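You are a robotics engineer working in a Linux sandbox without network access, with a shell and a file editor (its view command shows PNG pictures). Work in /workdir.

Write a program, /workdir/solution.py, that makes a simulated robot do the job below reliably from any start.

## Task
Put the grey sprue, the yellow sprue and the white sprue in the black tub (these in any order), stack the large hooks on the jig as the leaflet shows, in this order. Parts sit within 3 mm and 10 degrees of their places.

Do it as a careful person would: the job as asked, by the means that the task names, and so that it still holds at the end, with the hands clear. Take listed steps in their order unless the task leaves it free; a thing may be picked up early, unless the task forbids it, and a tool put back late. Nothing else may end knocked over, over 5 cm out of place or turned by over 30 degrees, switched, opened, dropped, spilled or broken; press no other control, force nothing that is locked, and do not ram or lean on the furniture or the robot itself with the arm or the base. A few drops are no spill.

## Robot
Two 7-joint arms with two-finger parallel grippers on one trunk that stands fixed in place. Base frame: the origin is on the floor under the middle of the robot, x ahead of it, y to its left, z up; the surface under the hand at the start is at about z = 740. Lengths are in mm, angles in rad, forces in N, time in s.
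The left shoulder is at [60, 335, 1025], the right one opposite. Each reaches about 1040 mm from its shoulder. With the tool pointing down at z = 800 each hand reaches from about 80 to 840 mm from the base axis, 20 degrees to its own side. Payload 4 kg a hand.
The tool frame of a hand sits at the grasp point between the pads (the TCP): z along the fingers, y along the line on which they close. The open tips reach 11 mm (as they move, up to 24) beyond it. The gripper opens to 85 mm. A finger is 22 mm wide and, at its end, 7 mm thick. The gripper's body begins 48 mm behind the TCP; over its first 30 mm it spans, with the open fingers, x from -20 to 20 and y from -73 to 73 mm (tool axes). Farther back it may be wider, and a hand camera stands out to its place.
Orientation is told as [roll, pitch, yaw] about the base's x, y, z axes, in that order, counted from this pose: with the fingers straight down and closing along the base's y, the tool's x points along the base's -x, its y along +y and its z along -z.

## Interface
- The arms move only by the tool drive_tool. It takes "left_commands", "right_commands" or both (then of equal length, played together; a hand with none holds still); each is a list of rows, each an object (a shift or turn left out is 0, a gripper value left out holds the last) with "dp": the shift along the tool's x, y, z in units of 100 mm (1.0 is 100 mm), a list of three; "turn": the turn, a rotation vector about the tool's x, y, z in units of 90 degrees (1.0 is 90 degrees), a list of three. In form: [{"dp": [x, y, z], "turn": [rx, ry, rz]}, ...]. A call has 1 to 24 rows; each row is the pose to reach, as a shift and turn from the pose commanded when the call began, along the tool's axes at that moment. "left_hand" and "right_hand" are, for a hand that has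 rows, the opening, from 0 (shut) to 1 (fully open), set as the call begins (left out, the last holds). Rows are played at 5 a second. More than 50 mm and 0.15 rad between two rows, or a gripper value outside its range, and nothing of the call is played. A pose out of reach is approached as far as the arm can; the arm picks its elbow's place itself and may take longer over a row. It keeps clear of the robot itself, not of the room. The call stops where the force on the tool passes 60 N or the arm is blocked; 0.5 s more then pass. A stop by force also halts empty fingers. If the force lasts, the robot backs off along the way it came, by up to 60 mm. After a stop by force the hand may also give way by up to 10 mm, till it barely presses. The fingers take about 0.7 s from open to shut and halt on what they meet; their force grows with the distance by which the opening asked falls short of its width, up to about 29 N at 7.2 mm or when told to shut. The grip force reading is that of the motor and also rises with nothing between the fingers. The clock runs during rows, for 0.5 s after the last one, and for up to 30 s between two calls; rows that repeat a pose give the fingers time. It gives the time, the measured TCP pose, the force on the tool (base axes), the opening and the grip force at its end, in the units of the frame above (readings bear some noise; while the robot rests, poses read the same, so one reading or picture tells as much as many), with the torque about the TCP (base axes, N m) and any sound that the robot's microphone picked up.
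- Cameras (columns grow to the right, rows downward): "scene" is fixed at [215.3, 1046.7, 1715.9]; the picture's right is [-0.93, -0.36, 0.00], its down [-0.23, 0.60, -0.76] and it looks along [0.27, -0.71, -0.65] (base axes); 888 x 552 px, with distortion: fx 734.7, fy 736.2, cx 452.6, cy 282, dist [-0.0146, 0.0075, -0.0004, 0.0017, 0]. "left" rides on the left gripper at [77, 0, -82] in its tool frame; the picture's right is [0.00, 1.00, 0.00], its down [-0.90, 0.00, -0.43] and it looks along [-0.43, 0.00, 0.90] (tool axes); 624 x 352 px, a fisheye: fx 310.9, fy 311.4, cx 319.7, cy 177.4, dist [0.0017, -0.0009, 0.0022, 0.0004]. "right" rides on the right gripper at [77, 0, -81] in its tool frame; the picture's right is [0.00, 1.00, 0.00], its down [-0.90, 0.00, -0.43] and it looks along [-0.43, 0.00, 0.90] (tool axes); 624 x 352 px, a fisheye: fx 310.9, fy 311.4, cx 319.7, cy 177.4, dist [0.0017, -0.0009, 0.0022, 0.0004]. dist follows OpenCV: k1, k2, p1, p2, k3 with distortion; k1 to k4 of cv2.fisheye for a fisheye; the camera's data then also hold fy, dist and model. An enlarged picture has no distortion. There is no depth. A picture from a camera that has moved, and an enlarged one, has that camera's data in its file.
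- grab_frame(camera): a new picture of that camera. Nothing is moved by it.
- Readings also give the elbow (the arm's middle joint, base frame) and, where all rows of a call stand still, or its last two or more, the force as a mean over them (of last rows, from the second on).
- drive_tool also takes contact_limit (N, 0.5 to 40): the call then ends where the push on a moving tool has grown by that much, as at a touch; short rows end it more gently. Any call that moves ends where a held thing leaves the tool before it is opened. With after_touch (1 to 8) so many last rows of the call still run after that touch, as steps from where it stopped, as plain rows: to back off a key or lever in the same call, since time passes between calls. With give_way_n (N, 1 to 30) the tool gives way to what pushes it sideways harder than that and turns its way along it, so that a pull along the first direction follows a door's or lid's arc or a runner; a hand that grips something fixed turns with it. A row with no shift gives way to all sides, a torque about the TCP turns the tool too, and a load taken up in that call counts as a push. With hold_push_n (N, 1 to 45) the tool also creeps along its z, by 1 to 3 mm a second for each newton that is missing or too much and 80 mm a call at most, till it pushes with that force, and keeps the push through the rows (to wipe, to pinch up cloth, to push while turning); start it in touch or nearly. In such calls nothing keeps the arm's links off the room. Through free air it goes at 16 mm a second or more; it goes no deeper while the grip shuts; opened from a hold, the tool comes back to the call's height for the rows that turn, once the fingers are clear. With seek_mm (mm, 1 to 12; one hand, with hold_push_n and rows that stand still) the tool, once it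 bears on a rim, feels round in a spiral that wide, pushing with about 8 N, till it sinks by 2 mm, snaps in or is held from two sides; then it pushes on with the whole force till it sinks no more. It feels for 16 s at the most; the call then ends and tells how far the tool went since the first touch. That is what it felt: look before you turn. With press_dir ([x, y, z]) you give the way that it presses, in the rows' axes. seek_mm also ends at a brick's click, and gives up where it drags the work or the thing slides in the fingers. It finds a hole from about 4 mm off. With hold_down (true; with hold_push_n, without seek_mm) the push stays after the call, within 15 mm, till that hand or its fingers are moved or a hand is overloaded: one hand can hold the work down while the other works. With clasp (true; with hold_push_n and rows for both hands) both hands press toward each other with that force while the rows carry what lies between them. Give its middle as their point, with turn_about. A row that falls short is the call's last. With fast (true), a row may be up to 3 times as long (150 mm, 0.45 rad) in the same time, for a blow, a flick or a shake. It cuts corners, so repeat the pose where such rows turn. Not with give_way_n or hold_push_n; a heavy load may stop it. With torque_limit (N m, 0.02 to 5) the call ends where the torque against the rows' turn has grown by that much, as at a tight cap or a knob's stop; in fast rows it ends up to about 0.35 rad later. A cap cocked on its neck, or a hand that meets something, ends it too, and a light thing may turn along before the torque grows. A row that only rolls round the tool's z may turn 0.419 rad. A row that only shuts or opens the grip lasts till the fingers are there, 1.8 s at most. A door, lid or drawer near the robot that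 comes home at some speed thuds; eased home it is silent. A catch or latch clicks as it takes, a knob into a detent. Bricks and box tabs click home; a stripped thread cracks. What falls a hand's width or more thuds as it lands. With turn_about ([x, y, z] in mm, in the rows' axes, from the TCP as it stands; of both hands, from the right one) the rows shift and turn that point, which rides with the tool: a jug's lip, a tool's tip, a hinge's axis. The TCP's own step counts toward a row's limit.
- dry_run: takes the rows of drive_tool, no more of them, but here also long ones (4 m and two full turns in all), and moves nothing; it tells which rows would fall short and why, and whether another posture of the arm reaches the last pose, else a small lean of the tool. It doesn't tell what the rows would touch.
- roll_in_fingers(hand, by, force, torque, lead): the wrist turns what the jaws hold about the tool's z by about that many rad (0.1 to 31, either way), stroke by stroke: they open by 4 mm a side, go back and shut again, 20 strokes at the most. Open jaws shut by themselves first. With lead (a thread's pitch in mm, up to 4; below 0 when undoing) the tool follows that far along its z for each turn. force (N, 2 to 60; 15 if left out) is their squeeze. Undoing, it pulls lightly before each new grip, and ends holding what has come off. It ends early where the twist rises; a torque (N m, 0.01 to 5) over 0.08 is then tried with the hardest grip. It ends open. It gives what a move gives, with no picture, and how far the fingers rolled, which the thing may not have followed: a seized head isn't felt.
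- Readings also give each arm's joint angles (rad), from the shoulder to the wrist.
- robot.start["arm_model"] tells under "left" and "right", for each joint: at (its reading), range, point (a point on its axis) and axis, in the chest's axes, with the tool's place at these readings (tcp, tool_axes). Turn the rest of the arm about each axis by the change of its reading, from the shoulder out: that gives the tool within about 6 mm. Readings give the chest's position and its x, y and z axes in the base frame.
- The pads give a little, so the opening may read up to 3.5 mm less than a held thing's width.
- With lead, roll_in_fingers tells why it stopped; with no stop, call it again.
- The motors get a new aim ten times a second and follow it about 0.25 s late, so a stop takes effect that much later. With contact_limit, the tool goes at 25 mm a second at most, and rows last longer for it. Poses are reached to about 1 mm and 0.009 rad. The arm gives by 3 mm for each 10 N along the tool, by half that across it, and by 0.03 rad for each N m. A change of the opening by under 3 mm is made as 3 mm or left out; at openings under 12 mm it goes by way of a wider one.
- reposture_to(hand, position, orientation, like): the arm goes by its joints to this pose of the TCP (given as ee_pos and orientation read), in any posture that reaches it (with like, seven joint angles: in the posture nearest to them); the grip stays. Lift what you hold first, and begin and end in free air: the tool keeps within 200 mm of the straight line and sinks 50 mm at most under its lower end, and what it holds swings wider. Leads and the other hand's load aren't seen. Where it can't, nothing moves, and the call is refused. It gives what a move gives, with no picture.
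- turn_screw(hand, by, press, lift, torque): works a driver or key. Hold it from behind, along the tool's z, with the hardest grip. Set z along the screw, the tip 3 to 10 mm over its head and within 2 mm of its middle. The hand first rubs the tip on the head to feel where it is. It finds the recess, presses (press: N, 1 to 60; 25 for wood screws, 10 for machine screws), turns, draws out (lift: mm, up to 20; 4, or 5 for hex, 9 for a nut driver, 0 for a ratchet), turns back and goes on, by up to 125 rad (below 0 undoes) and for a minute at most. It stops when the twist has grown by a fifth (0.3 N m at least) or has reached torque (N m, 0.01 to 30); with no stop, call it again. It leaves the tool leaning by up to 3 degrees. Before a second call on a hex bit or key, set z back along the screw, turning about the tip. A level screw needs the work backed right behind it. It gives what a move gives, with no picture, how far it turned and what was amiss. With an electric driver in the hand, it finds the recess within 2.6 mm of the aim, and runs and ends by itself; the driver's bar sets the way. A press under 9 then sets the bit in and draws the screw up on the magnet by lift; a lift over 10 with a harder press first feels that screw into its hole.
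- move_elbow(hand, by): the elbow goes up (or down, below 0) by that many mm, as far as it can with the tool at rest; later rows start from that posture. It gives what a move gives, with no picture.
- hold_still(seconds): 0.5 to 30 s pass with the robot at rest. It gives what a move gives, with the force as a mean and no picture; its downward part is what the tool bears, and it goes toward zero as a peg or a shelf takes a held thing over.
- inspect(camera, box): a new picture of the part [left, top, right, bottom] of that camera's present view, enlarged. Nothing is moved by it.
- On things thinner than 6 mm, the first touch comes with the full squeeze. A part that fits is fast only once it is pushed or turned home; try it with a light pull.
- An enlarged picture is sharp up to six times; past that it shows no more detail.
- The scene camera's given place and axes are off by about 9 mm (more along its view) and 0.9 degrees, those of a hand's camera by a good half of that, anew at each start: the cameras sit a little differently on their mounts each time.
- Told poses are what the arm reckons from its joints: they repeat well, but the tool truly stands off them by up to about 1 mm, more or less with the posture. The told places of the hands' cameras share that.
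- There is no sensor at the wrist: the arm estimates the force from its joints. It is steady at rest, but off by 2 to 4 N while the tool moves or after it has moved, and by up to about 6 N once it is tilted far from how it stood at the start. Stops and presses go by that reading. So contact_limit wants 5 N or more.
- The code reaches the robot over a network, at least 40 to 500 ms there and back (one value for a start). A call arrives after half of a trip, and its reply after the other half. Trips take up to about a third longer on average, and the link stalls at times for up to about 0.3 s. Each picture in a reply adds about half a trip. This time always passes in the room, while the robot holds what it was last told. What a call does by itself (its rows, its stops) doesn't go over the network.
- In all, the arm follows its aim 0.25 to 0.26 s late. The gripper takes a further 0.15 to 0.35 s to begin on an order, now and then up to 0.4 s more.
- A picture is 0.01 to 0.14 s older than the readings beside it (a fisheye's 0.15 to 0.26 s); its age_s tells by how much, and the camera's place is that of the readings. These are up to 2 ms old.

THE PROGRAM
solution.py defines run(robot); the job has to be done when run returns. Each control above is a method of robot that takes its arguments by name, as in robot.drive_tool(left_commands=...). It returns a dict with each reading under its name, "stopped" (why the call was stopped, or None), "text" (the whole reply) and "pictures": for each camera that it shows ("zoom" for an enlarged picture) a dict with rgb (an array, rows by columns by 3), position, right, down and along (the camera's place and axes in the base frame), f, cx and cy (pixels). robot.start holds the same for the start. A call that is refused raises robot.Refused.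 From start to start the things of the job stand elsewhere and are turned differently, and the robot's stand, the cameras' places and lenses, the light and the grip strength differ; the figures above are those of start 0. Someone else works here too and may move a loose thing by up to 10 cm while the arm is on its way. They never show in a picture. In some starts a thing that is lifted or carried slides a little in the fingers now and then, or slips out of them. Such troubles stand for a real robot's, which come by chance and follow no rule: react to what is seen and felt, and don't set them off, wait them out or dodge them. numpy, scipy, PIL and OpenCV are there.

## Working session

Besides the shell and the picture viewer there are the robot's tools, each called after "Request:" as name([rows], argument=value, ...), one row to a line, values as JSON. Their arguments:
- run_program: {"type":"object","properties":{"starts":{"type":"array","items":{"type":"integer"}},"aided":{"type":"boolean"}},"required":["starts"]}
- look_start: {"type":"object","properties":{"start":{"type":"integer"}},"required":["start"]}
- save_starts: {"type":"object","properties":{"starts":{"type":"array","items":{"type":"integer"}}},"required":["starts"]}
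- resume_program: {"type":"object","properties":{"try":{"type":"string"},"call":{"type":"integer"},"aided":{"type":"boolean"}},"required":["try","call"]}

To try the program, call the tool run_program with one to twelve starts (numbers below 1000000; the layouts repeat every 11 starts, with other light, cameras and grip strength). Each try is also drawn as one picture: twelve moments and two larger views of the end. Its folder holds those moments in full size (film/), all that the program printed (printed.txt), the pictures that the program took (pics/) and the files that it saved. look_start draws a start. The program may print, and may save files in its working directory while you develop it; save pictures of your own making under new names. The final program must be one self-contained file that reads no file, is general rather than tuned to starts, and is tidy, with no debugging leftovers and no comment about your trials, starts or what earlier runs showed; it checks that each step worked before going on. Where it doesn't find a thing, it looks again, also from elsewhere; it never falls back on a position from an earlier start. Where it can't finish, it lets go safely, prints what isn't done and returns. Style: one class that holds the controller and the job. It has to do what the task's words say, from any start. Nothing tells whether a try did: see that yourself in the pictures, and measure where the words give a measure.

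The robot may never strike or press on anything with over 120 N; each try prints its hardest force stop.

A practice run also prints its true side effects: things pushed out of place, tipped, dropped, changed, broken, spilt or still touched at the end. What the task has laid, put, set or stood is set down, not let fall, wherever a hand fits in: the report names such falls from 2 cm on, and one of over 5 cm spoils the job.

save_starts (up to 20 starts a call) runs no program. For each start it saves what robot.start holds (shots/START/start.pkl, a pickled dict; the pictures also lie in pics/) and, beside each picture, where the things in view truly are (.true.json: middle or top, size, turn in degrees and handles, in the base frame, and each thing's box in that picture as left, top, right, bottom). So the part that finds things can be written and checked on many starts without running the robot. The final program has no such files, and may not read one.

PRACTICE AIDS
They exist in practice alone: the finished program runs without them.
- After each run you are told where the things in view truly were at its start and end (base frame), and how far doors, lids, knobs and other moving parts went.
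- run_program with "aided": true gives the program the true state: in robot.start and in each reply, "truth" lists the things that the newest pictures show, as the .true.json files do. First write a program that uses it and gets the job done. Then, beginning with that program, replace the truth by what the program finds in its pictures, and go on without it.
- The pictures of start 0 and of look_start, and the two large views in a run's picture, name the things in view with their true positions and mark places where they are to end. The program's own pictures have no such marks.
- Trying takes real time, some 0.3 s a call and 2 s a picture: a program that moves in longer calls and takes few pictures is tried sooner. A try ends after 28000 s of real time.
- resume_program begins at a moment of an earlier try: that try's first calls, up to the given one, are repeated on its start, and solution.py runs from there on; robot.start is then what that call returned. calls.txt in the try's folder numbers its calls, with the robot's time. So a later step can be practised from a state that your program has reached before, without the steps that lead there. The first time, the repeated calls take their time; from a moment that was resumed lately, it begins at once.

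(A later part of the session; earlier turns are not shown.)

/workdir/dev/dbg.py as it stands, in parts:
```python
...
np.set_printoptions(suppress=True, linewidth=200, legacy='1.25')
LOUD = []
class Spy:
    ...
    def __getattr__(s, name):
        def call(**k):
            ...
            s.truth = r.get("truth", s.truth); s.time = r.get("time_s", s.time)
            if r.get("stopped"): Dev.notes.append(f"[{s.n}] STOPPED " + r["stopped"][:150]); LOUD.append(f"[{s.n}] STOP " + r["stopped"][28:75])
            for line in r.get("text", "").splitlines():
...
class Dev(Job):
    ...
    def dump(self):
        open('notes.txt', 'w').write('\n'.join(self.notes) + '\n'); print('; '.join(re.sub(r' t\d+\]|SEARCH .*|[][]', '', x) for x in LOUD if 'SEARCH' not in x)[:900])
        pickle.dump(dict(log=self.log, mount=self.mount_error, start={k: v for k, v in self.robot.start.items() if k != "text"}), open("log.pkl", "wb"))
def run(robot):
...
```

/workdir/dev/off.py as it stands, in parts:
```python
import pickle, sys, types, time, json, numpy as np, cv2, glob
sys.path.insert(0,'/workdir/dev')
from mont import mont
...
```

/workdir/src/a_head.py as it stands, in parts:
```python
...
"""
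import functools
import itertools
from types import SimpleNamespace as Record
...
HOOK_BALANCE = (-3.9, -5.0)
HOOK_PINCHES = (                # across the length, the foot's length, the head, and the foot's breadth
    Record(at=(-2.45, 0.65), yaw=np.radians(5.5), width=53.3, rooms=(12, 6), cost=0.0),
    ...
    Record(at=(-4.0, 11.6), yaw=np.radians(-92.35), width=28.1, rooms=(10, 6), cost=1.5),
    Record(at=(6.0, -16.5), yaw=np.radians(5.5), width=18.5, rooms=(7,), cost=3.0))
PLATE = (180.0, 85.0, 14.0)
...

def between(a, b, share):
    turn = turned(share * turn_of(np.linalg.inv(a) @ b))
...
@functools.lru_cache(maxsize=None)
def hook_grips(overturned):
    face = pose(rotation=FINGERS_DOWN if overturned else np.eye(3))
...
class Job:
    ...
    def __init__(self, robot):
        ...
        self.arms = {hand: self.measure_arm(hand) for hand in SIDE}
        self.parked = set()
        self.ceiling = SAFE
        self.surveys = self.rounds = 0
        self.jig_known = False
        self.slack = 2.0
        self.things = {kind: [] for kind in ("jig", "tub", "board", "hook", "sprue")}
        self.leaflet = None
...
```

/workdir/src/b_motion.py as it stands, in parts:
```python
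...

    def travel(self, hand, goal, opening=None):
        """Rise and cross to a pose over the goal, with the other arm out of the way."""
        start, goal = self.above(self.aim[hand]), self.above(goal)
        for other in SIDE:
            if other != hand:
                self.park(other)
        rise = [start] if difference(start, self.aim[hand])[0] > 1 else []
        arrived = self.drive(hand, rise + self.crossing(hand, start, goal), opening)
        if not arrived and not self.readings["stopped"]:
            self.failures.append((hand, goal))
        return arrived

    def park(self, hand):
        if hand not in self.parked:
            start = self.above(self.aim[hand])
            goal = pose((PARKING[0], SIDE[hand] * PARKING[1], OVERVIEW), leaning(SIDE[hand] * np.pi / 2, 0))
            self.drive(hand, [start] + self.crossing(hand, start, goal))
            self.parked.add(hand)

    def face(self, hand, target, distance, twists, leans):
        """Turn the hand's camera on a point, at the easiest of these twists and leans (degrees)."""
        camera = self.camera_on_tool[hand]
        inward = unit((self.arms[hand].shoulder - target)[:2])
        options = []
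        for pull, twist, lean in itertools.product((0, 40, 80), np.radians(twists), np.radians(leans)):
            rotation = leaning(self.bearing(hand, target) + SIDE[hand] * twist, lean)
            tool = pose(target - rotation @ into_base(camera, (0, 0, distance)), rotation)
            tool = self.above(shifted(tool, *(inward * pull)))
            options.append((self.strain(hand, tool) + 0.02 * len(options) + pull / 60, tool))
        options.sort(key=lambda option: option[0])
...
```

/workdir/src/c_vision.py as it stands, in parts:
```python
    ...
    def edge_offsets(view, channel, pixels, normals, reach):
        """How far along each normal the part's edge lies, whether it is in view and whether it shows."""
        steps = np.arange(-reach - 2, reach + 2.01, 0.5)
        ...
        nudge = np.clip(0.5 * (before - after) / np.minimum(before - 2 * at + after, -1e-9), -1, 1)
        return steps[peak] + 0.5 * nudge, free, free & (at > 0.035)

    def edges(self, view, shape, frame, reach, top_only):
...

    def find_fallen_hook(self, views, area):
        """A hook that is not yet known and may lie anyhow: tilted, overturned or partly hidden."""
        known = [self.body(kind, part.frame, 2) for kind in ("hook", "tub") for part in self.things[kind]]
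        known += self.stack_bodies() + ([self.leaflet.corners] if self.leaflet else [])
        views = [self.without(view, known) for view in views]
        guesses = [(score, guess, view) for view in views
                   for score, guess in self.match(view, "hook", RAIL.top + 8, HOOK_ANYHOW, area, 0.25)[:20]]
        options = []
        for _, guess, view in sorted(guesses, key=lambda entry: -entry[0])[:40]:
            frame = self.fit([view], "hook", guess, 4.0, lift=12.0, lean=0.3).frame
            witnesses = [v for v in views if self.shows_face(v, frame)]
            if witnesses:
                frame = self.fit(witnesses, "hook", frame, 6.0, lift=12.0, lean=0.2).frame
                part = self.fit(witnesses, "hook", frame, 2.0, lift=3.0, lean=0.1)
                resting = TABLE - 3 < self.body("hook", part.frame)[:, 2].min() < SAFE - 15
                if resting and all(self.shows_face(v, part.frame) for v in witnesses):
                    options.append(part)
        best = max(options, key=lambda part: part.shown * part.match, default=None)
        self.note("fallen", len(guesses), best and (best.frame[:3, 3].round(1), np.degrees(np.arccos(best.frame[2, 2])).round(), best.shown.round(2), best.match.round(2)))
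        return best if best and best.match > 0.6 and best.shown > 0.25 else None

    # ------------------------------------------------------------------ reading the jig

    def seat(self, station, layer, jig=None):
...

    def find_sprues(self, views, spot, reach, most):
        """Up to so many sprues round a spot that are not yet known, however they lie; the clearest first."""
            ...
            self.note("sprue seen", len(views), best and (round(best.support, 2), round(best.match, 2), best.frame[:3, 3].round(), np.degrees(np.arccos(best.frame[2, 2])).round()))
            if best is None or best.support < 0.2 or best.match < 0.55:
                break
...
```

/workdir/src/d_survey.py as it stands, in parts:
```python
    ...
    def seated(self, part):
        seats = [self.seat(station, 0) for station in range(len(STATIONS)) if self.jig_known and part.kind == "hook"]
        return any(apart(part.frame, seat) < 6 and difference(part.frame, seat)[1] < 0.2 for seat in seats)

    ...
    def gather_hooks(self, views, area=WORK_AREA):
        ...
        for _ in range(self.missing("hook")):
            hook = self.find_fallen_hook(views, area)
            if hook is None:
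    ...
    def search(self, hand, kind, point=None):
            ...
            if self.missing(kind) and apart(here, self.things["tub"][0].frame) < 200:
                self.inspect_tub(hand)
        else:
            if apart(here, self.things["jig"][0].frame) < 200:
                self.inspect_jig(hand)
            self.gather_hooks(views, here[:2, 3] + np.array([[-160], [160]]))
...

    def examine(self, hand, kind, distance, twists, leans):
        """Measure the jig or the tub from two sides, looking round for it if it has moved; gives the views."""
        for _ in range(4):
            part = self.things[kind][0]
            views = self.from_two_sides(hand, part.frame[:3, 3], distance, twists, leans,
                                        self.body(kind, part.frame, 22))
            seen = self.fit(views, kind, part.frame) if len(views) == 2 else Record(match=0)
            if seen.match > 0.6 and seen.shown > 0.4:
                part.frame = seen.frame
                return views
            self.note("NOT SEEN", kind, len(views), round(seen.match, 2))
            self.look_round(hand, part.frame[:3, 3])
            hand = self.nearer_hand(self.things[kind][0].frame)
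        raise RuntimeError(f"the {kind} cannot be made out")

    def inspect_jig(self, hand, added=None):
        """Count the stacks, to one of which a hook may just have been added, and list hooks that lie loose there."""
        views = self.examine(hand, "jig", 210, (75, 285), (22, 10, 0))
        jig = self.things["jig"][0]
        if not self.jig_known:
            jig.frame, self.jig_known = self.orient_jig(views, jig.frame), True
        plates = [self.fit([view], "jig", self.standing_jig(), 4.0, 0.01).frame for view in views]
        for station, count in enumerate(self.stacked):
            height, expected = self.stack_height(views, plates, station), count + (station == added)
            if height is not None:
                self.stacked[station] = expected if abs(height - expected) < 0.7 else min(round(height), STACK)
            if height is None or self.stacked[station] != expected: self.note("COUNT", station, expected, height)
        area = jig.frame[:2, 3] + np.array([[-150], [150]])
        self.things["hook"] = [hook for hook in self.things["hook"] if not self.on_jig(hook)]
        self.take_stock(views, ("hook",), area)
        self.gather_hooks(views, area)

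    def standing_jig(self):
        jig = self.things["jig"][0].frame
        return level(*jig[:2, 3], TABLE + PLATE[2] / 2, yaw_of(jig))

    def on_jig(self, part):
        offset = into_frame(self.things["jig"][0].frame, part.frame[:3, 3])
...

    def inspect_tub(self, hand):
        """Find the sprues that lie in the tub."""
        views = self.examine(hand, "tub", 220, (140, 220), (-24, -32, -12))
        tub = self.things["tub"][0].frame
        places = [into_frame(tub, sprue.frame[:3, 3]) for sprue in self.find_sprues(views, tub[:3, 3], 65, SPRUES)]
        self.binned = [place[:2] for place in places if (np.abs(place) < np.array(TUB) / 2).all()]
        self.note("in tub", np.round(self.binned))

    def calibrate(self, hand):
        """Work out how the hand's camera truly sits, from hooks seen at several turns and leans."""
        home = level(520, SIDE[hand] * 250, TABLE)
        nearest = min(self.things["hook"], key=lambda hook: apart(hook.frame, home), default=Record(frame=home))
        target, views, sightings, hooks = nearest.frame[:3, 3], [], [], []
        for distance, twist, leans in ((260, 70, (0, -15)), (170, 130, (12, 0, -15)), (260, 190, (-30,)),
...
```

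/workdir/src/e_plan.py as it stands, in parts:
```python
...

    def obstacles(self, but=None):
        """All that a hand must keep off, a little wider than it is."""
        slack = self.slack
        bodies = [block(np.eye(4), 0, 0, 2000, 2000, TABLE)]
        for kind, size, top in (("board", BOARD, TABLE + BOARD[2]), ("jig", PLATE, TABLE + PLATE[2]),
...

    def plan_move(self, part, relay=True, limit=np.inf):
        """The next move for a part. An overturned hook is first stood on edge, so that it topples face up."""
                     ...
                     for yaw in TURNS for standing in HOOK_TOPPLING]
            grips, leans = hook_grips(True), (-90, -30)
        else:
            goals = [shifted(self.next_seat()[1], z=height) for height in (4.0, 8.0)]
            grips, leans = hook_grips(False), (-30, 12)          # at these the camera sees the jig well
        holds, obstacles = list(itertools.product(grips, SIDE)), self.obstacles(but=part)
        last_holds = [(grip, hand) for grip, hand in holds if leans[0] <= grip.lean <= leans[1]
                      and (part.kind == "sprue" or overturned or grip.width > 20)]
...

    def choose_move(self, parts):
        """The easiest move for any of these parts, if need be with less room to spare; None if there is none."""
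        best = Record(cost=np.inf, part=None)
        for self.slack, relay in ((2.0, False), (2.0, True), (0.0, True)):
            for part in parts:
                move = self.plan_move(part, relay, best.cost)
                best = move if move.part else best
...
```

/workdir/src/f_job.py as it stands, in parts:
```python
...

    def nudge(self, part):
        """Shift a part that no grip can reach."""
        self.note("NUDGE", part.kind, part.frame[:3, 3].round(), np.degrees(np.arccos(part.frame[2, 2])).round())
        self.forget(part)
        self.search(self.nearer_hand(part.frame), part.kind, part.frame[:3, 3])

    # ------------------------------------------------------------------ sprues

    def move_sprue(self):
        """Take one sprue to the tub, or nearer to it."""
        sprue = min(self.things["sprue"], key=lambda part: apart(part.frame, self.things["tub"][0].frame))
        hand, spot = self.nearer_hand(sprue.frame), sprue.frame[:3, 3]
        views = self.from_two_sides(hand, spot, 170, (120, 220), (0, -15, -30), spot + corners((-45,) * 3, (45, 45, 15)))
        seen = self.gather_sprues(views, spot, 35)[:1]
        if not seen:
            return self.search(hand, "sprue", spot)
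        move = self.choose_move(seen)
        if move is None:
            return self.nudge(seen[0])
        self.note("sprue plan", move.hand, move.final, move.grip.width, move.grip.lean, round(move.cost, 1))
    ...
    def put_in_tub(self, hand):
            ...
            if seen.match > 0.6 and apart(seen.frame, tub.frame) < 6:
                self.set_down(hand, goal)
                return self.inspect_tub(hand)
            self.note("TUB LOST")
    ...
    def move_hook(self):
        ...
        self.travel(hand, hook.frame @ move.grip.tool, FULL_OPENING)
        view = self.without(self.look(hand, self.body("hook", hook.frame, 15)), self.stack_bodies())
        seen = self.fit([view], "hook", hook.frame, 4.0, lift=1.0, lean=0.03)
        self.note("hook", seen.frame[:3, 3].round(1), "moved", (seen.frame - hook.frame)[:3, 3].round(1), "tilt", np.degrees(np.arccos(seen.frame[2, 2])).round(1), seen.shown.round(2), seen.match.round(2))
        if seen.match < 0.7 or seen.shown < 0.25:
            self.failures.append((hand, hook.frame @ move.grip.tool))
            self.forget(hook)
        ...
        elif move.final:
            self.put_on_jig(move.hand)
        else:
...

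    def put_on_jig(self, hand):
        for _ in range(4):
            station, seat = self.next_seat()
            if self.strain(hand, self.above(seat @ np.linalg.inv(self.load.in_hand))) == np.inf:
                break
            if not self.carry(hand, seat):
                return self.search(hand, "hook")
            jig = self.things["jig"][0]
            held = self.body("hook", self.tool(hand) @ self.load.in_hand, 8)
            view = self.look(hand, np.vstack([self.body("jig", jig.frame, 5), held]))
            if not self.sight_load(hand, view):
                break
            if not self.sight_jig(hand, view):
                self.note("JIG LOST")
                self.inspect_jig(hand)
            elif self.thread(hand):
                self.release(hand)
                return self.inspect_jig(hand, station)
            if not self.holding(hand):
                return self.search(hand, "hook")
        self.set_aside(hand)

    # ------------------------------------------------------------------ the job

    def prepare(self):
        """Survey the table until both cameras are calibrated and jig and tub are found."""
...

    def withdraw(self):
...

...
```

Request:
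resume_program(try="021_start40", call=602)

```text
start 40: the program ran to its end; ended at 1822 s after 2 calls; force stops 0; side effects: none; picture: runs/022_start40/film.png
truly, at the start (base frame, mm): grey sprue middle [671.0, 362.0, 751.0], turned -69.0 degrees; black tub top [697.0, -136.0, 744.0], turned 117.0 degrees; yellow sprue middle [520.0, -63.0, 751.0], turned 41.0 degrees; white sprue middle [722.0, 31.0, 751.0], turned 20.0 degrees; counting jig middle [449.0, 66.0, 762.0], turned -173.0 degrees; large hook middle [463.0, 358.0, 753.0], turned -113.0 degrees; large hook middle [441.0, 274.0, 753.0], turned -175.0 degrees; large hook middle [424.0, 204.0, 753.0], turned 95.0 degrees; large hook middle [524.0, 182.0, 753.0], turned -99.0 degrees; large hook middle [522.0, 275.0, 753.0], turned 82.0 degrees; large hook middle [414.0, -188.0, 753.0], turned 2.0 degrees; large hook middle [434.0, -267.0, 753.0], turned 10.0 degrees; large hook middle [458.0, -349.0, 753.0], turned -7.0 degrees; large hook middle [488.0, -181.0, 753.0], turned 173.0 degrees; large hook middle [515.0, -245.0, 753.0], turned 23.0 degrees; cooling board middle [487.0, 276.0, 746.0], turned -99.0 degrees
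truly, at the end (base frame, mm): grey sprue middle [721.0, -126.0, 755.0], turned -85.0 degrees; black tub top [697.0, -136.0, 744.0], turned 117.0 degrees; yellow sprue middle [718.0, -177.0, 755.0], turned 41.0 degrees; white sprue middle [679.0, -103.0, 755.0], turned 50.0 degrees; counting jig middle [449.0, 66.0, 762.0], turned -173.0 degrees; large hook middle [492.0, 71.0, 767.0], turned -173.0 degrees; large hook middle [557.0, 96.0, 750.0], turned -45.0 degrees; large hook middle [497.0, 59.0, 758.0], turned -178.0 degrees; large hook middle [490.0, 70.0, 755.0], turned -173.0 degrees; large hook middle [403.0, 60.0, 755.0], turned -174.0 degrees; large hook middle [492.0, 71.0, 764.0], turned -173.0 degrees; large hook middle [401.0, 60.0, 764.0], turned -175.0 degrees; large hook middle [401.0, 60.0, 761.0], turned -174.0 degrees; large hook middle [491.0, 72.0, 761.0], turned -174.0 degrees; large hook middle [401.0, 59.0, 758.0], turned -173.0 degrees; cooling board middle [487.0, 276.0, 746.0], turned -99.0 degrees
start [3.058, -1.248, 1.606, 1.724, 1.267, 1.555, 0.239] [457.0, 351.0, 1163.9] [442.3, 57.8, 835.8] [0.005, -0.066, 1.278] None
elbow [3.06, -1.229, 1.632, 1.724, 1.251, 1.529, 0.25] [454.0, 349.9, 1171.8] [442.4, 57.6, 835.5] [0.005, -0.066, 1.276] None
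time_s: 1820.5
left_ee_pos: [442.4, 57.6, 835.5]
left_orientation: [0.005, -0.066, 1.276]
left_ft_force: [0.8, 0.1, -1.5]
left_wrist_torque: [0.05, 0.19, 0.09]
left_width: 85.1
left_grasp_force: 0.1
left_joint angles: [3.06, -1.229, 1.632, 1.724, 1.251, 1.529, 0.25]
left_elbow: [454.0, 349.9, 1171.8
elbow [3.06, -1.229, 1.63, 1.724, 1.251, 1.529, 0.25] [454.0, 349.9, 1171.8] [442.3, 57.6, 835.4] [0.005, -0.066, 1.276] None
```

```bash
cd /workdir/dev && cat > /tmp/r1.py <<'EOF'
import sys; sys.path.insert(0,'/workdir/dev')
from ed import *
sub('a_head.py','import functools\n','import contextlib\nimport functools\n')
sub('a_head.py',"# across the length, the foot's length, the head, and the foot's breadth","# across the length, the foot's length, the head, the foot's breadth, the shank")
sub('a_head.py','''    Record(at=(6.0, -16.5), yaw=np.radians(5.5), width=18.5, rooms=(7,), cost=3.0))''',
'''    Record(at=(-4.0, 24.0), yaw=np.radians(-92.35), width=27.8, rooms=(10, 6), cost=3.0),
    Record(at=(6.0, -16.5), yaw=np.radians(5.5), width=18.5, rooms=(7,), cost=3.0),
    Record(at=(-15.4, 7.5), yaw=np.radians(-91.4), width=5.7, rooms=(8,), cost=3.0))''')
func('a_head.py','hook_grips','''
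def hook_grips(overturned, flat):
    """Ways to hold a hook, the best first. One that lies flat can be pinched with the fingertips on its support."""
    face = pose(rotation=FINGERS_DOWN if overturned else np.eye(3))
    grips = [grip_at(level(*way.at, 0, way.yaw + flip) @ face, way.width, way.width + room, lean, rise,
                     way.cost + (room < 10), shallow=rise < 2)
             for way in HOOK_PINCHES for flip in (0, np.pi) for room in way.rooms
             for lean in (-54, -42, *range(-30, 37, 6)) for rise in (8.0, 5.5, 3.5, 1.5 if flat else 2.3)]
    return sorted((grip for grip in grips if grip.cost < 40), key=lambda grip: grip.cost)
''')
sub('a_head.py','self.surveys = self.rounds = 0','self.surveys = self.rounds = self.nudges = 0')
func('b_motion.py','travel','''
    def travel(self, hand, goal, opening=None):
        """Rise and cross to a pose over the goal, with the other arm out of the way."""
        for arm in SIDE:
            if arm != hand or self.contorted(hand):
                self.park(arm)
        start, goal = self.above(self.aim[hand]), self.above(goal)
        rise = [start] if difference(start, self.aim[hand])[0] > 1 else []
        arrived = self.drive(hand, rise + self.crossing(hand, start, goal), opening)
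        if not arrived and not self.readings["stopped"]:
            self.failures.append((hand, goal))
        return arrived

    def contorted(self, hand):
        """Whether the shoulder has turned over, or one of the arm's rolling joints nears its stop."""
        joints = self.readings[hand + "_joint angles"]
        return joints[1] < -0.6 or np.abs(joints[0:5:2]).max() > 2.4
''')
func('b_motion.py','park','''
    def park(self, hand):
        """Take a hand to its side of the robot, where there is room to give its arm an easy posture again."""
        if hand in self.parked:
            return
        start, yaw = self.above(self.aim[hand]), SIDE[hand] * np.pi / 2
        goal = pose((PARKING[0], SIDE[hand] * PARKING[1], OVERVIEW), leaning(yaw, 0))
        self.drive(hand, [start] + self.crossing(hand, start, goal))
        if self.contorted(hand) and self.tool(hand)[2, 3] > SAFE + 130:
            self.note("REPOSTURE", hand, self.readings[hand + "_joint angles"])
            with contextlib.suppress(self.robot.Refused):
                self.readings.update(self.robot.reposture_to(
                    hand=hand, position=goal[:3, 3].tolist(), orientation=[0.0, 0.0, yaw],
                    like=list(self.easy_joints[hand])))
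                self.aim[hand] = self.tool(hand)
        self.parked.add(hand)
''')
sub('a_head.py','        self.parked = set()\n','        self.easy_joints = {hand: robot.start[hand + "_joint angles"] for hand in SIDE}\n        self.parked = set()\n')
# merged outlines
sub('c_vision.py','"""How far along each normal the part\'s edge lies, whether it is in view and whether it shows."""','"""How far along each normal the part\'s edge lies, whether it can show there and whether it does."""')
sub('c_vision.py','''        return steps[peak] + 0.5 * nudge, free, free & (at > 0.035)
''','''        found = free & (at > 0.035)
        if found.sum() > 10:                # no edge shows where the part lies against its like
            inside, outside = np.median(profiles[found, 0]), np.median(profiles[found, -1])
            free &= found | (profiles.min(1) < inside - 0.25 * (inside - outside))
        return steps[peak] + 0.5 * nudge, free, found
''')
sub('c_vision.py','return best if best and best.match > 0.6 and best.shown > 0.25 else None','return best if best and best.match > (0.65 if best.shown > 0.25 else 0.85) and best.shown > 0.15 else None')
sub('c_vision.py','def find_sprues(self, views, spot, reach, most):','def find_sprues(self, views, spot, reach, most, least=0.55):')
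sub('c_vision.py','best.match < 0.55:','best.match < least:')
func('d_survey.py','inspect_tub','''
    def inspect_tub(self, hand):
        """Find the sprues that lie in the tub; a faint one counts only where one has been put."""
        views = self.examine(hand, "tub", 220, (140, 220), (-24, -32, -12))
        tub, expected, self.binned = self.things["tub"][0].frame, self.binned, []
        for sprue in self.find_sprues(views, tub[:3, 3], 65, SPRUES, 0.42):
            place = into_frame(tub, sprue.frame[:3, 3])[:2]
            fresh = all(np.linalg.norm(place - other) > 15 for other in self.binned)
            awaited = fresh and any(np.linalg.norm(place - other) < 15 for other in expected)
            if (np.abs(place) < np.array(TUB[:2]) / 2).all() and (sprue.match > 0.55 or awaited):
                self.binned.append(place)
        self.note("in tub", np.round(self.binned).tolist())
''')
func('d_survey.py','examine','''
    def examine(self, hand, kind, distance, twists, leans):
        """Measure the jig or the tub from two sides, looking round for it if it has moved; gives the views."""
        for hand in (hand, hand, *SIDE):
            part = self.things[kind][0]
            views = self.from_two_sides(hand, part.frame[:3, 3], distance, twists, leans,
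                                        self.body(kind, part.frame, 22))
            seen = self.fit(views, kind, part.frame) if len(views) == 2 else Record(match=0)
            if seen.match > 0.6 and seen.shown > 0.4:
                part.frame = seen.frame
                return views
            self.note("NOT SEEN", kind, len(views), round(seen.match, 2))
            self.look_round(hand, part.frame[:3, 3])
        raise RuntimeError(f"the {kind} cannot be made out")
''')
func('d_survey.py','inspect_jig','''
    def inspect_jig(self, hand, added=None):
        """Count the stacks, to one of which a hook may just have been added, and list hooks that lie loose there."""
        expected = [count + (station == added) for station, count in enumerate(self.stacked)]
        for twists in ((75, 285), (120, 240), (50, 200)):
            views = self.examine(hand, "jig", 210, twists, (22, 10, 0))
            jig = self.things["jig"][0]
            if not self.jig_known:
                jig.frame, self.jig_known = self.orient_jig(views, jig.frame), True
            plates = [self.fit([view], "jig", self.standing_jig(), 4.0, 0.01).frame for view in views]
            heights = [self.stack_height(views, plates, station) for station in range(len(STATIONS))]
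            for station, (height, count) in enumerate(zip(heights, expected)):
                if height is not None:
                    self.stacked[station] = count if abs(height - count) < 0.7 else min(round(height), STACK)
            if None in heights or self.stacked != expected: self.note("COUNT", expected, [h and round(h, 1) for h in heights])
            area = jig.frame[:2, 3] + np.array([[-150], [150]])
            self.things["hook"] = [hook for hook in self.things["hook"] if not self.on_jig(hook)]
            self.take_stock(views, ("hook",), area)
            self.gather_hooks(views, area)
            if None not in heights or any(map(self.on_jig, self.things["hook"])):
                break
''')
sub('e_plan.py','grips, leans = hook_grips(True), (-90, -30)','grips, leans = hook_grips(True, tilt_of(part.frame) < 0.1), (-90, -30)')
sub('e_plan.py','grips, leans = hook_grips(False), (-30, 12)          # at these the camera sees the jig well','grips, leans = hook_grips(False, tilt_of(part.frame) < 0.1), (-30, 12)     # the jig is seen well')
sub('e_plan.py','''    def choose_move(self, parts):''','''    def plan_push(self, part):
        """A push with shut fingers that slides a part a little way into free space."""
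        points = into_base(part.frame, (SPRUE if part.kind == "sprue" else SHAPES["hook"]).points)
        obstacles, best = self.obstacles(part, 0.0), Record(cost=np.inf, part=None)
        for yaw, flip in itertools.product(TURNS, (-np.pi / 2, np.pi / 2)):
            way = turned((0, 0, yaw))[:, 0]
            blocked = sum(gap(points + way * step + (0, 0, 1.5), obstacles) < 0 for step in (5, 10, 15, 20))
            behind = np.linalg.inv(part.frame) @ level(*points[np.argmin(points @ way)] - 13 * way, yaw + flip)
            grips = [grip_at(behind, 0.0, 0.0, lean, rise, 6.0 * blocked, shallow=rise < 2)
                     for lean in (0, -15, -30) for rise in (5.0, 3.0, 1.5)]
            goal = shifted(part.frame, *way * (26 - 3 * blocked))
            move = self.plan(part, part.frame, [goal], itertools.product(grips, SIDE), obstacles, best.cost)
            best = move if move.part else best
        return best if best.part else None

    def choose_move(self, parts):''')
sub('e_plan.py','''    def obstacles(self, but=None):
        """All that a hand must keep off, a little wider than it is."""
        slack = self.slack
''','''    def obstacles(self, but=None, slack=2.0):
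        """All that a hand must keep off, a little wider than it is."""
''')
sub('e_plan.py','def plan_move(self, part, relay=True, limit=np.inf):','def plan_move(self, part, relay, slack, limit):')
sub('e_plan.py','self.obstacles(but=part)\n        last_holds','self.obstacles(part, slack)\n        last_holds')
sub('e_plan.py','for self.slack, relay in ((2.0, False), (2.0, True), (0.0, True)):','for relay, slack in ((False, 2.0), (True, 2.0), (True, 0.0)):')
sub('e_plan.py','self.plan_move(part, relay, best.cost)','self.plan_move(part, relay, slack, best.cost)')
sub('e_plan.py','        self.slack = 2.0\n','')
sub('a_head.py','        self.slack = 2.0\n','')
func('f_job.py','pick','''
    def approach(self, move):
        """Bring the fingers down to where a move begins. True if they get there."""
        hand, grip = move.hand, move.grip
        tool = move.part.frame @ grip.tool
        if difference(self.aim[hand], tool)[1] > 0.2 or apart(self.aim[hand], tool) > 30:
            self.travel(hand, tool, grip.opening)
        swing = (tip_reach(grip.width) - tip_reach(grip.opening)) * -tool[2, 2]
        self.lower(hand, shifted(tool, z=-(swing + 6.5) * grip.shallow), grip.opening)
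        if self.readings["stopped"] or grip.shallow:        # the tips touch; they swing lower still as they shut
            self.drive(hand, [shifted(self.aim[hand], z=max(swing, tool[2, 3] - 2.2 - self.aim[hand][2, 3]))])
        self.note("short", (self.tool(hand) - tool)[2, 3].round(2))
        return self.tool(hand)[2, 3] - tool[2, 3] < (2.0 if grip.shallow else 3.5) and apart(self.tool(hand), tool) < 4

    def pick(self, move):
        """Take hold of a part and lift it. True if it is in the hand."""
        hand, grip, part = move.hand, move.grip, move.part
        if self.approach(move):
            width = self.grip(hand, 0)
            self.load = Record(part=part, hand=hand, grip=grip, in_hand=np.linalg.inv(self.tool(hand)) @ part.frame)
            self.note("picked", hand, "short", (self.tool(hand) - part.frame @ grip.tool)[2, 3].round(2), "width", width, "of", grip.width)
            if self.holding(hand) and abs(width - grip.width) < 4:
                self.forget(part)
                self.rise(hand)
                return self.holding(hand)
            self.release(hand)
        self.note("PICK FAILED")
        self.failures.append((hand, part.frame @ grip.tool))
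        self.rise(hand)
        return False
''')
func('f_job.py','nudge','''
    def nudge(self, part):
        """Push a part that no grip can reach a little aside, and look at it anew."""
        self.nudges += 1
        if self.nudges % 8 == 0:
            raise RuntimeError(f"a {part.kind} cannot be gripped where it lies")
        move = self.plan_push(part)
        self.note("NUDGE", part.kind, part.frame[:3, 3].round(), np.degrees(np.arccos(part.frame[2, 2])).round(), move and ((move.goal - part.frame)[:2, 3].round(), round(move.cost)))
        hand = move.hand if move else self.nearer_hand(part.frame)
        if move:
            if self.approach(move):
                start, push = shifted(self.aim[hand], z=0.6), (move.goal - part.frame)[:3, 3]
                self.drive(hand, [start, shifted(start, *push)], careful=True)
                self.drive(hand, [shifted(self.aim[hand], *-3 * unit(push))])
            self.failures.append((hand, part.frame @ move.grip.tool))
            self.rise(hand)
        self.forget(part)
        self.search(hand, part.kind, part.frame[:3, 3])
''')
sub('f_job.py','''                self.set_down(hand, goal)
                return self.inspect_tub(hand)''','''                if self.set_down(hand, goal):
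                    self.binned.append(into_frame(tub.frame, goal[:3, 3])[:2])
                return self.inspect_tub(hand)''')
sub('f_job.py','seen.match < 0.7 or seen.shown < 0.25:\n            self.failures','seen.match < 0.7 or seen.shown < 0.12:\n            self.failures')
func('f_job.py','put_on_jig','''
    def put_on_jig(self, hand):
        for attempt in range(4):
            station, seat = self.next_seat()
            if self.strain(hand, self.above(seat @ np.linalg.inv(self.load.in_hand))) == np.inf:
                break
            if not self.carry(hand, seat):
                return self.search(hand, "hook")
            held = self.body("hook", self.tool(hand) @ self.load.in_hand, 8)
            view = self.look(hand, np.vstack([self.body("jig", self.things["jig"][0].frame, 5), held]))
            if not self.sight_load(hand, view):
                break
            in_place = self.sight_jig(hand, view)
            if in_place and self.thread(hand):
                self.release(hand)
                return self.inspect_jig(hand, station)
            self.note("NOT THREADED", in_place)
            if not self.holding(hand):
                return self.search(hand, "hook")
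            if attempt or not in_place:
                self.inspect_jig(hand)
                if any(map(self.on_jig, self.things["hook"])):
                    break
        self.set_aside(hand)
''')
func('f_job.py','withdraw','''
    def withdraw(self):
        """Set down whatever is still held and take both hands out of the way."""
        if self.load:
            self.set_aside(self.load.hand)
        for hand in SIDE:
            self.park(hand)

    def attempt(self, step, *arguments):
        """Do one step of the job, or tell why it broke off. True if it ran to its end."""
        try:
            step(*arguments)
        except (RuntimeError, self.robot.Refused) as trouble:
            print("Broke off:", trouble)
            return False
        return True
''')
func('f_job.py','work','''
    def work(self):
        if self.attempt(self.prepare):
            if not self.attempt(self.clear, "sprue", self.move_sprue, 20):
                self.attempt(self.withdraw)
            self.attempt(self.clear, "hook", self.move_hook, 60)
        self.attempt(self.withdraw)
        for kind, place in (("sprue", "in the tub"), ("hook", "on the jig")):
            if self.left_to_do(kind) > 0:
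                print(f"Not done: {self.left_to_do(kind)} {kind}(s) not seen {place}.")
        self.note("END", len(self.binned), self.stacked)
''')
EOF
python3 /tmp/r1.py
sed -i 's/            if r.get("stopped"): Dev.notes/            if "left_joint angles" in r: JOINTS.append((s.n, r["left_joint angles"], r["right_joint angles"]))\n            if r.get("stopped"): Dev.notes/; s/^LOUD = \[\]/LOUD = []; JOINTS = []/; s/pickle.dump(dict(log=self.log,/pickle.dump(dict(joints=JOINTS, log=self.log,/; s/LOUD.append(f"\[{s.n}\] STOP " + r\["stopped"\]\[28:75\])/LOUD.extend([f"[{s.n}] " + ("slip" if "held thing" in r["stopped"] else "STOP " + r["stopped"][28:75])] * ("as much as" not in r["stopped"]))/' dbg.py
cat > h3.py <<'EOF'
# offline: inspect views at given calls -> fallen hooks and plans
from off import *
m=load(); N=[]; m.Job.note=lambda s,*a: N.append(a)
for a in sys.argv[1:]:
    r,cs=a.split(':'); j,L=run_of(m,'/workdir/runs/'+r)
    for c in map(int,cs.split(',')):
        k=[k for k,l in enumerate(L) if l['call']==c][0]; l=L[k]; nx=L[min(k+1,len(L)-1)]
        j.things=l['things']; j.things['jig']=nx['things']['jig']; j.leaflet=l['leaflet']; j.stacked=nx['stacked']; j.jig_known=True; j.load=None
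        vs=[view(j,x) for x in L[k-1:k+1]]; area=j.things['jig'][0].frame[:2,3]+np.array([[-150],[150]])
        j.things['hook']=[h for h in j.things['hook'] if not j.on_jig(h)]; t0=time.time(); N.clear()
        j.take_stock(vs,('hook',),area); n=len(j.things['hook']); j.gather_hooks(vs,area); t1=time.time()
        print(r,c,j.stacked,[(x[2][0].round().tolist(),*map(float,x[2][1:])) for x in N if x[0]=='fallen' and x[2]],round(t1-t0))
        for h in j.things['hook'][n:]:
            t1=time.time(); mv=j.choose_move([h]); pu=j.plan_push(h)
            print('   ',h.frame[:3,3].round(),mv and (mv.hand,mv.final,mv.grip.width,mv.grip.lean,mv.grip.shallow,round(mv.cost,1)),pu and ((pu.goal-h.frame)[:2,3].round().tolist(),round(pu.cost)),round(time.time()-t1))
EOF
OMP_NUM_THREADS=1 timeout 570 python3 h3.py 021_start40:397,437,490 021_start35:434,525 021_start37:358 2>&1 | sed 's/np.float64//g'
```

```text
021_start40 397 [1, 1] [([489.0, 147.0, 778.0], 28.0, 0.29, 0.31)] 6
021_start40 437 [1, 1] [([492.0, 115.0, 752.0], 26.0, 0.52, 0.73), ([458.0, 158.0, 776.0], 129.0, 0.21, 0.7)] 12
    [492. 115. 752.] ('left', True, 38.7, -30, False, (8.9)) ([-26.0, 0.0], 2) 8
021_start40 490 [1, 1] [([490.0, 61.0, 770.0], 99.0, 0.09, 0.84)] 7
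021_start35 434 [4, 3] [([599.0, 29.0, 743.0], 9.0, 0.43, 0.64)] 6
021_start35 525 [4, 4] [([599.0, 29.0, 743.0], 8.0, 0.43, 0.65), ([567.0, 60.0, 784.0], 118.0, 0.13, 0.23)] 11
    [599.  29. 743.] ('left', True, 53.3, 6, False, (8.6)) ([-13.0, 23.0], 2) 4
021_start37 358 [3, 2] [] 0
```

```bash
cd /workdir/dev && cat > /tmp/q.py <<'EOF'
import sys; sys.path.insert(0,'/workdir/dev')
from off import *
m=load(); ims=[]
for r,cs,p in (('021_start40',(390,392,395,397),(496,59,758)),('021_start35',(425,427,431,434),(599,28,743))):
    j,L=run_of(m,'/workdir/runs/'+r); k=[k for k,l in enumerate(L) if l['call']==cs[-1]][0]
    for l in L[k-3:k+1]: ims.append(crop(j,view(j,l),p,48,300))
cv2.imwrite('/tmp/a.png',np.vstack([np.hstack(ims[:4]),np.hstack(ims[4:])]))
EOF
python3 /tmp/q.py
```

```text
(no output)
```

View /tmp/a.png

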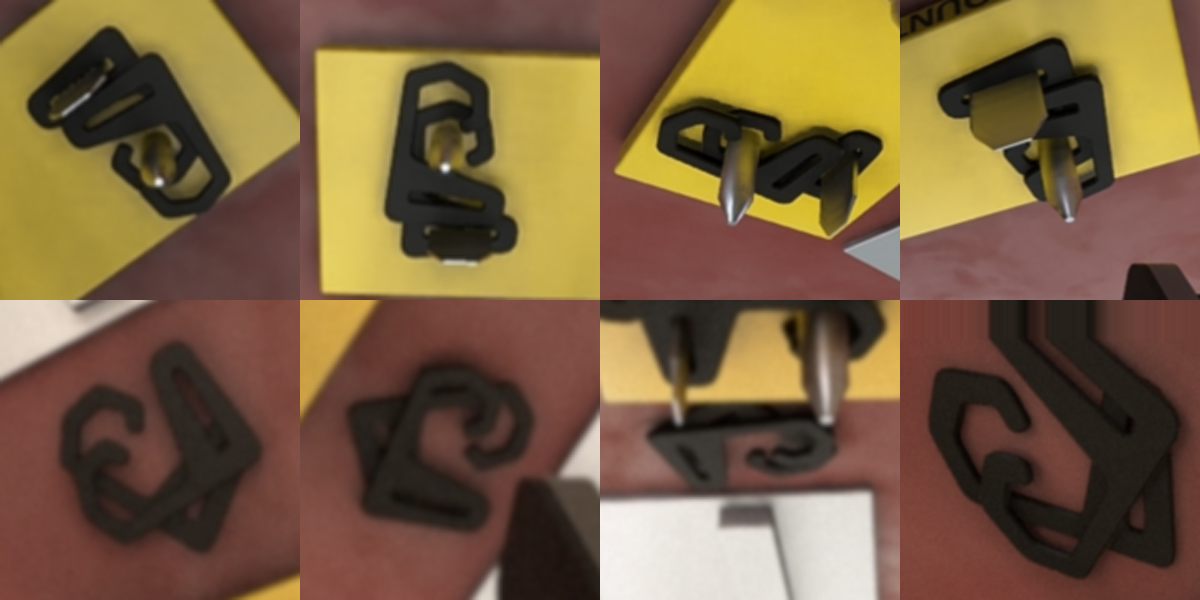

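```bash
cd /workdir/dev && cat > /tmp/q.py <<'EOF'
import sys; sys.path.insert(0,'/workdir/dev')
from off import *
m=load(); ims=[]
for r,c,p in (('021_start40',397,(496,59,758)),('021_start35',434,(599,28,743))):
    j,L=run_of(m,'/workdir/runs/'+r); k=[k for k,l in enumerate(L) if l['call']==c][0]
    vs=[view(j,l) for l in L[k-3:k-1]]; j.things=L[k]['things']; j.stacked=L[k]['stacked']
    for t in L[k]['truth']:
        if 'hook' in t['name'] and np.linalg.norm(np.subtract(t['centre'],p))<(5 if c==434 else 2):
            F=m.level(*t['centre'],np.radians(t['yaw']))
            for masks in ([],[*j.posts()],[*j.posts(),*j.stack_bodies()]):
              ws=[j.without(v,masks) for v in vs]
              for reach,lift,lean in ((2,3,0.1),(6,12,0.2)):
                f=j.fit(ws,'hook',F,reach,lift,lean); print(c,np.round(t['centre']),len(masks),reach,f.frame[:3,3].round(1),np.degrees(m.tilt_of(f.frame)).round(),round(f.shown,2),round(f.match,2))
              if c==434: break
            for v in vs:
                im=bgr(v); f=j.fit(vs,'hook',F,2,3,0.1); J,off,free,found,sc,_=j.edges(v,m.SHAPES['hook'],f.frame,0.3,False); P=j.project(v,j.silhouette(v,m.SHAPES['hook'],f.frame)[0]); c0=P.mean(0)-50
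                im=cv2.resize(im[int(c0[1]):int(c0[1])+100,int(c0[0]):int(c0[0])+100],None,fx=3,fy=3,interpolation=cv2.INTER_CUBIC); print(np.median(sc).round(2),end=' ')
                for q,o,a,b in zip((P-np.int32(c0)+.5)*3,off,free,found): cv2.circle(im,np.int32(q).tolist(),1,(0,255,0) if b and abs(o)<1.2 else (0,0,255) if b else (255,0,255) if a else (255,255,0),-1)
                ims.append(im)
mont(ims,3,'/tmp/a.png',300,['']*len(ims)) if 0 else cv2.imwrite('/tmp/a.png',np.vstack([np.hstack(ims[0::2]),np.hstack(ims[1::2])]))
EOF
python3 /tmp/q.py
```

```text
397 [496.  59. 758.] 0 2 [495.3  58.6 757. ] 0.0 0.75 0.84
397 [496.  59. 758.] 0 6 [495.3  58.6 757. ] 0.0 0.75 0.84
397 [496.  59. 758.] 4 2 [495.3  58.6 756.8] 0.0 0.62 0.91
397 [496.  59. 758.] 4 6 [495.3  58.6 756.8] 0.0 0.62 0.91
397 [496.  59. 758.] 6 2 [495.3  58.5 757.1] 1.0 0.2 1.0
397 [496.  59. 758.] 6 6 [495.3  58.5 756.6] 2.0 0.2 1.0
1.23 1.24 434 [599.  27. 744.] 0 2 [598.5  28.1 741.9] 2.0 0.6 0.8
434 [599.  27. 744.] 0 6 [598.5  28.  741.9] 2.0 0.6 0.8
1.36 1.15 434 [598.  28. 741.] 0 2 [598.   28.6 740.7] 4.0 0.64 0.85
434 [598.  28. 741.] 0 6 [598.   28.6 740.7] 4.0 0.64 0.86
1.34 1.14 
```

View /tmp/a.png

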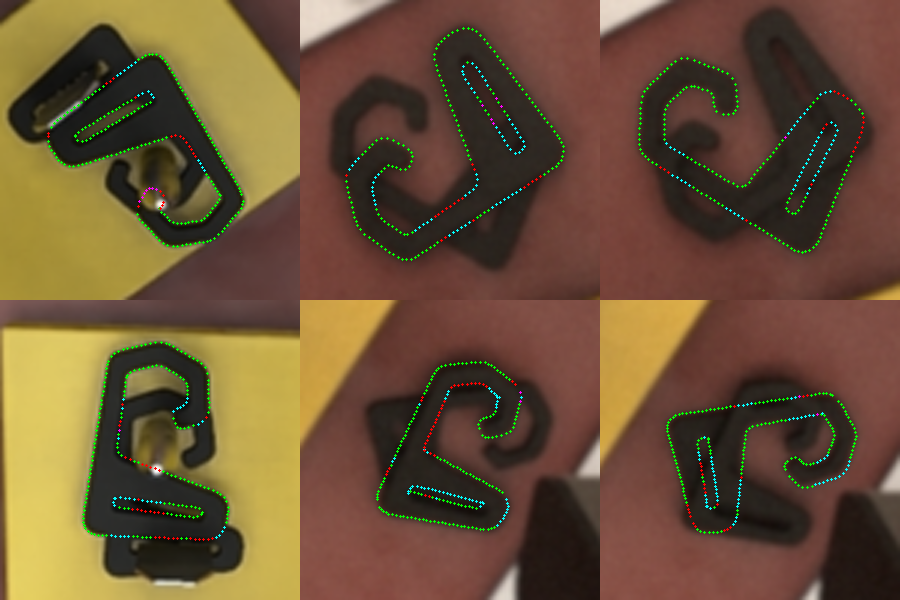

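```bash
cd /workdir/dev && cat > /tmp/r1.py <<'EOF'
import sys; sys.path.insert(0,'/workdir/dev')
from ed import *
func('c_vision.py','find_fallen_hook','''
    def find_fallen_hook(self, views, area):
        """A hook that is not yet known and may lie anyhow: tilted, overturned or across another."""
        hiding = self.posts() + [self.body("tub", self.things["tub"][0].frame, 2)]
        views = [self.without(view, hiding + ([self.leaflet.corners] if self.leaflet else [])) for view in views]
        known = [self.body("hook", hook.frame, 2) for hook in self.things["hook"]] + self.stack_bodies()
        guesses = [(score, guess, view) for view in (self.without(view, known) for view in views)
                   for score, guess in self.match(view, "hook", RAIL.top + 8, HOOK_ANYHOW, area, 0.2)[:30]]
        options = []
        for _, guess, view in sorted(guesses, key=lambda entry: -entry[0])[:60]:
            frame = self.fit([view], "hook", guess, 4.0, lift=12.0, lean=0.3).frame
            witnesses = [v for v in views if self.shows_face(v, frame)]
            if witnesses:
                frame = self.fit(witnesses, "hook", frame, 6.0, lift=12.0, lean=0.2).frame
                part = self.fit(witnesses, "hook", frame, 2.0, lift=3.0, lean=0.1)
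                resting = TABLE - 3 < self.body("hook", part.frame)[:, 2].min() < SAFE - 15
                new = not self.seated(part) and not any(alike(part.frame, h.frame) for h in self.things["hook"])
                if resting and new and all(self.shows_face(v, part.frame) for v in witnesses):
                    options.append(part)
        best = max(options, key=lambda part: part.shown * part.match, default=None)
        self.note("fallen", len(guesses), best and (best.frame[:3, 3].round(1), np.degrees(np.arccos(best.frame[2, 2])).round(), best.shown.round(2), best.match.round(2)))
        return best if best and best.match > 0.68 and best.shown > 0.3 else None
''')
sub('a_head.py','def between(a, b, share):','''def alike(a, b):
    """Whether two poses are about the same, but for their heights."""
    return apart(a, b) < 6 and difference(a, b)[1] < 0.2


def between(a, b, share):''')
sub('d_survey.py','any(apart(part.frame, seat) < 6 and difference(part.frame, seat)[1] < 0.2 for seat in seats)','any(alike(part.frame, seat) for seat in seats)')
func('d_survey.py','inspect_jig','''
    def inspect_jig(self, hand, added=None):
        """Count the stacks, to one of which a hook may just have been added, and look there for missing hooks."""
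        views = self.examine(hand, "jig", 210, (75, 285), (22, 10, 0))
        hand, jig = views[0].hand, self.things["jig"][0]
        if not self.jig_known:
            jig.frame, self.jig_known = self.orient_jig(views, jig.frame), True
        plates = [self.fit([view], "jig", self.standing_jig(), 4.0, 0.01).frame for view in views]
        for station, count in enumerate(self.stacked):
            height, expected = self.stack_height(views, plates, station), count + (station == added)
            if height is not None:
                self.stacked[station] = expected if abs(height - expected) < 0.7 else min(round(height), STACK)
            if height is None or self.stacked[station] != expected: self.note("COUNT", station, expected, height and round(height, 1))
        self.things["hook"] = [hook for hook in self.things["hook"] if not self.on_jig(hook)]
        if self.missing("hook"):
            around = self.body("jig", jig.frame, 45)
            views = self.from_two_sides(hand, jig.frame[:3, 3], 220, (100, 260), (-8, -20, 0), around)
            self.gather_hooks(views, np.array([around.min(0), around.max(0)])[:, :2])
''')
sub('f_job.py','view = self.without(self.look(hand, self.body("hook", hook.frame, 15)), self.stack_bodies())','view = self.without(self.look(hand, self.body("hook", hook.frame, 15)), self.posts())')
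sub('f_job.py','seen.match < 0.7 or seen.shown < 0.12:','seen.match < 0.68 or seen.shown < 0.25:')
EOF
python3 /tmp/r1.py
cat > h3.py <<'EOF'
# offline: pairs of views ending at given calls -> fallen hooks and plans
from off import *
m=load(); N=[]; m.Job.note=lambda s,*a: N.append(a)
for a in sys.argv[1:]:
    r,cs=a.split(':'); j,L=run_of(m,'/workdir/runs/'+r)
    for c in map(int,cs.split(',')):
        k=min(range(len(L)),key=lambda k:abs(L[k]['call']-c)); l=L[k]; nx=L[min(k+3,len(L)-1)]
        j.things=l['things']; j.things['jig']=nx['things']['jig']; j.leaflet=l['leaflet']; j.stacked=list(nx['stacked']); j.jig_known=True; j.load=None
        vs=[view(j,x) for x in L[k-1:k+1]]; area=j.things['jig'][0].frame[:2,3]+np.array([[-180],[180]])
        j.things['hook']=[h for h in j.things['hook'] if not j.on_jig(h)]; t0=time.time(); N.clear()
        n=len(j.things['hook']); j.gather_hooks(vs,area); t1=time.time()
        print(r,l['call'],j.stacked,[(x[2][0].round().tolist(),*map(float,x[2][1:])) for x in N if x[0]=='fallen' and x[2]],round(t1-t0))
        for h in j.things['hook'][n:]:
            t1=time.time(); mv=j.choose_move([h]); pu=j.plan_push(h)
            print('   ',h.frame[:3,3].round(),mv and (mv.hand,mv.final,mv.grip.width,mv.grip.lean,mv.grip.shallow,round(mv.cost,1)),pu and ((pu.goal-h.frame)[:2,3].round().tolist(),round(pu.cost)),round(time.time()-t1))
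EOF
OMP_NUM_THREADS=1 timeout 570 python3 h3.py 021_start40:392,432,485 021_start35:301,429 021_start37:353 2>&1 | sed 's/np.float64//g'
```

```text
021_start40 392 [1, 1] [([495.0, 59.0, 757.0], 0.0, 0.62, 0.9)] 8
    [495.  59. 757.] ('left', True, 27.8, 0, True, (10.1)) ([7.0, 12.0], 31) 5
021_start40 432 [1, 1] [([493.0, 115.0, 752.0], 27.0, 0.82, 0.91), ([495.0, 59.0, 758.0], 0.0, 0.64, 0.94)] 15
    [493. 115. 752.] ('right', True, 28.1, -30, False, (9.3)) ([-26.0, 0.0], 2) 5
    [495.  59. 758.] ('left', True, 28.1, 0, True, (8.6)) ([7.0, 12.0], 26) 4
021_start40 485 [1, 1] [([557.0, 96.0, 751.0], 157.0, 0.99, 0.99), ([496.0, 59.0, 757.0], 1.0, 0.65, 0.94)] 14
    [557.  96. 751.] None ([26.0, 0.0], 1) 72
    [495.  59. 757.] ('left', True, 27.8, 0, True, (10.1)) ([-7.0, 12.0], 26) 4
021_start35 301 [2, 1] [([579.0, 58.0, 745.0], 27.0, 0.67, 0.8)] 7
    [579.  58. 745.] ('right', True, 53.3, -24, False, (8.2)) ([-17.0, 0.0], 25) 4
021_start35 429 [4, 3] [([595.0, 150.0, 759.0], 15.0, 0.93, 0.98), ([598.0, 29.0, 741.0], 4.0, 0.64, 0.86), ([591.0, 74.0, 778.0], 89.0, 0.28, 0.36)] 22
    [595. 150. 759.] ('left', True, 53.3, -12, False, (4.1)) ([23.0, 13.0], 3) 0
    [598.  29. 741.] ('left', False, 18.5, 0, True, (14.4)) ([26.0, 0.0], 7) 4
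021_start37 353 [3, 2] [([606.0, 34.0, 751.0], 18.0, 0.97, 0.98)] 7
    [606.  34. 751.] ('left', True, 28.1, 12, False, (5.6)) ([0.0, -26.0], 1) 1
```

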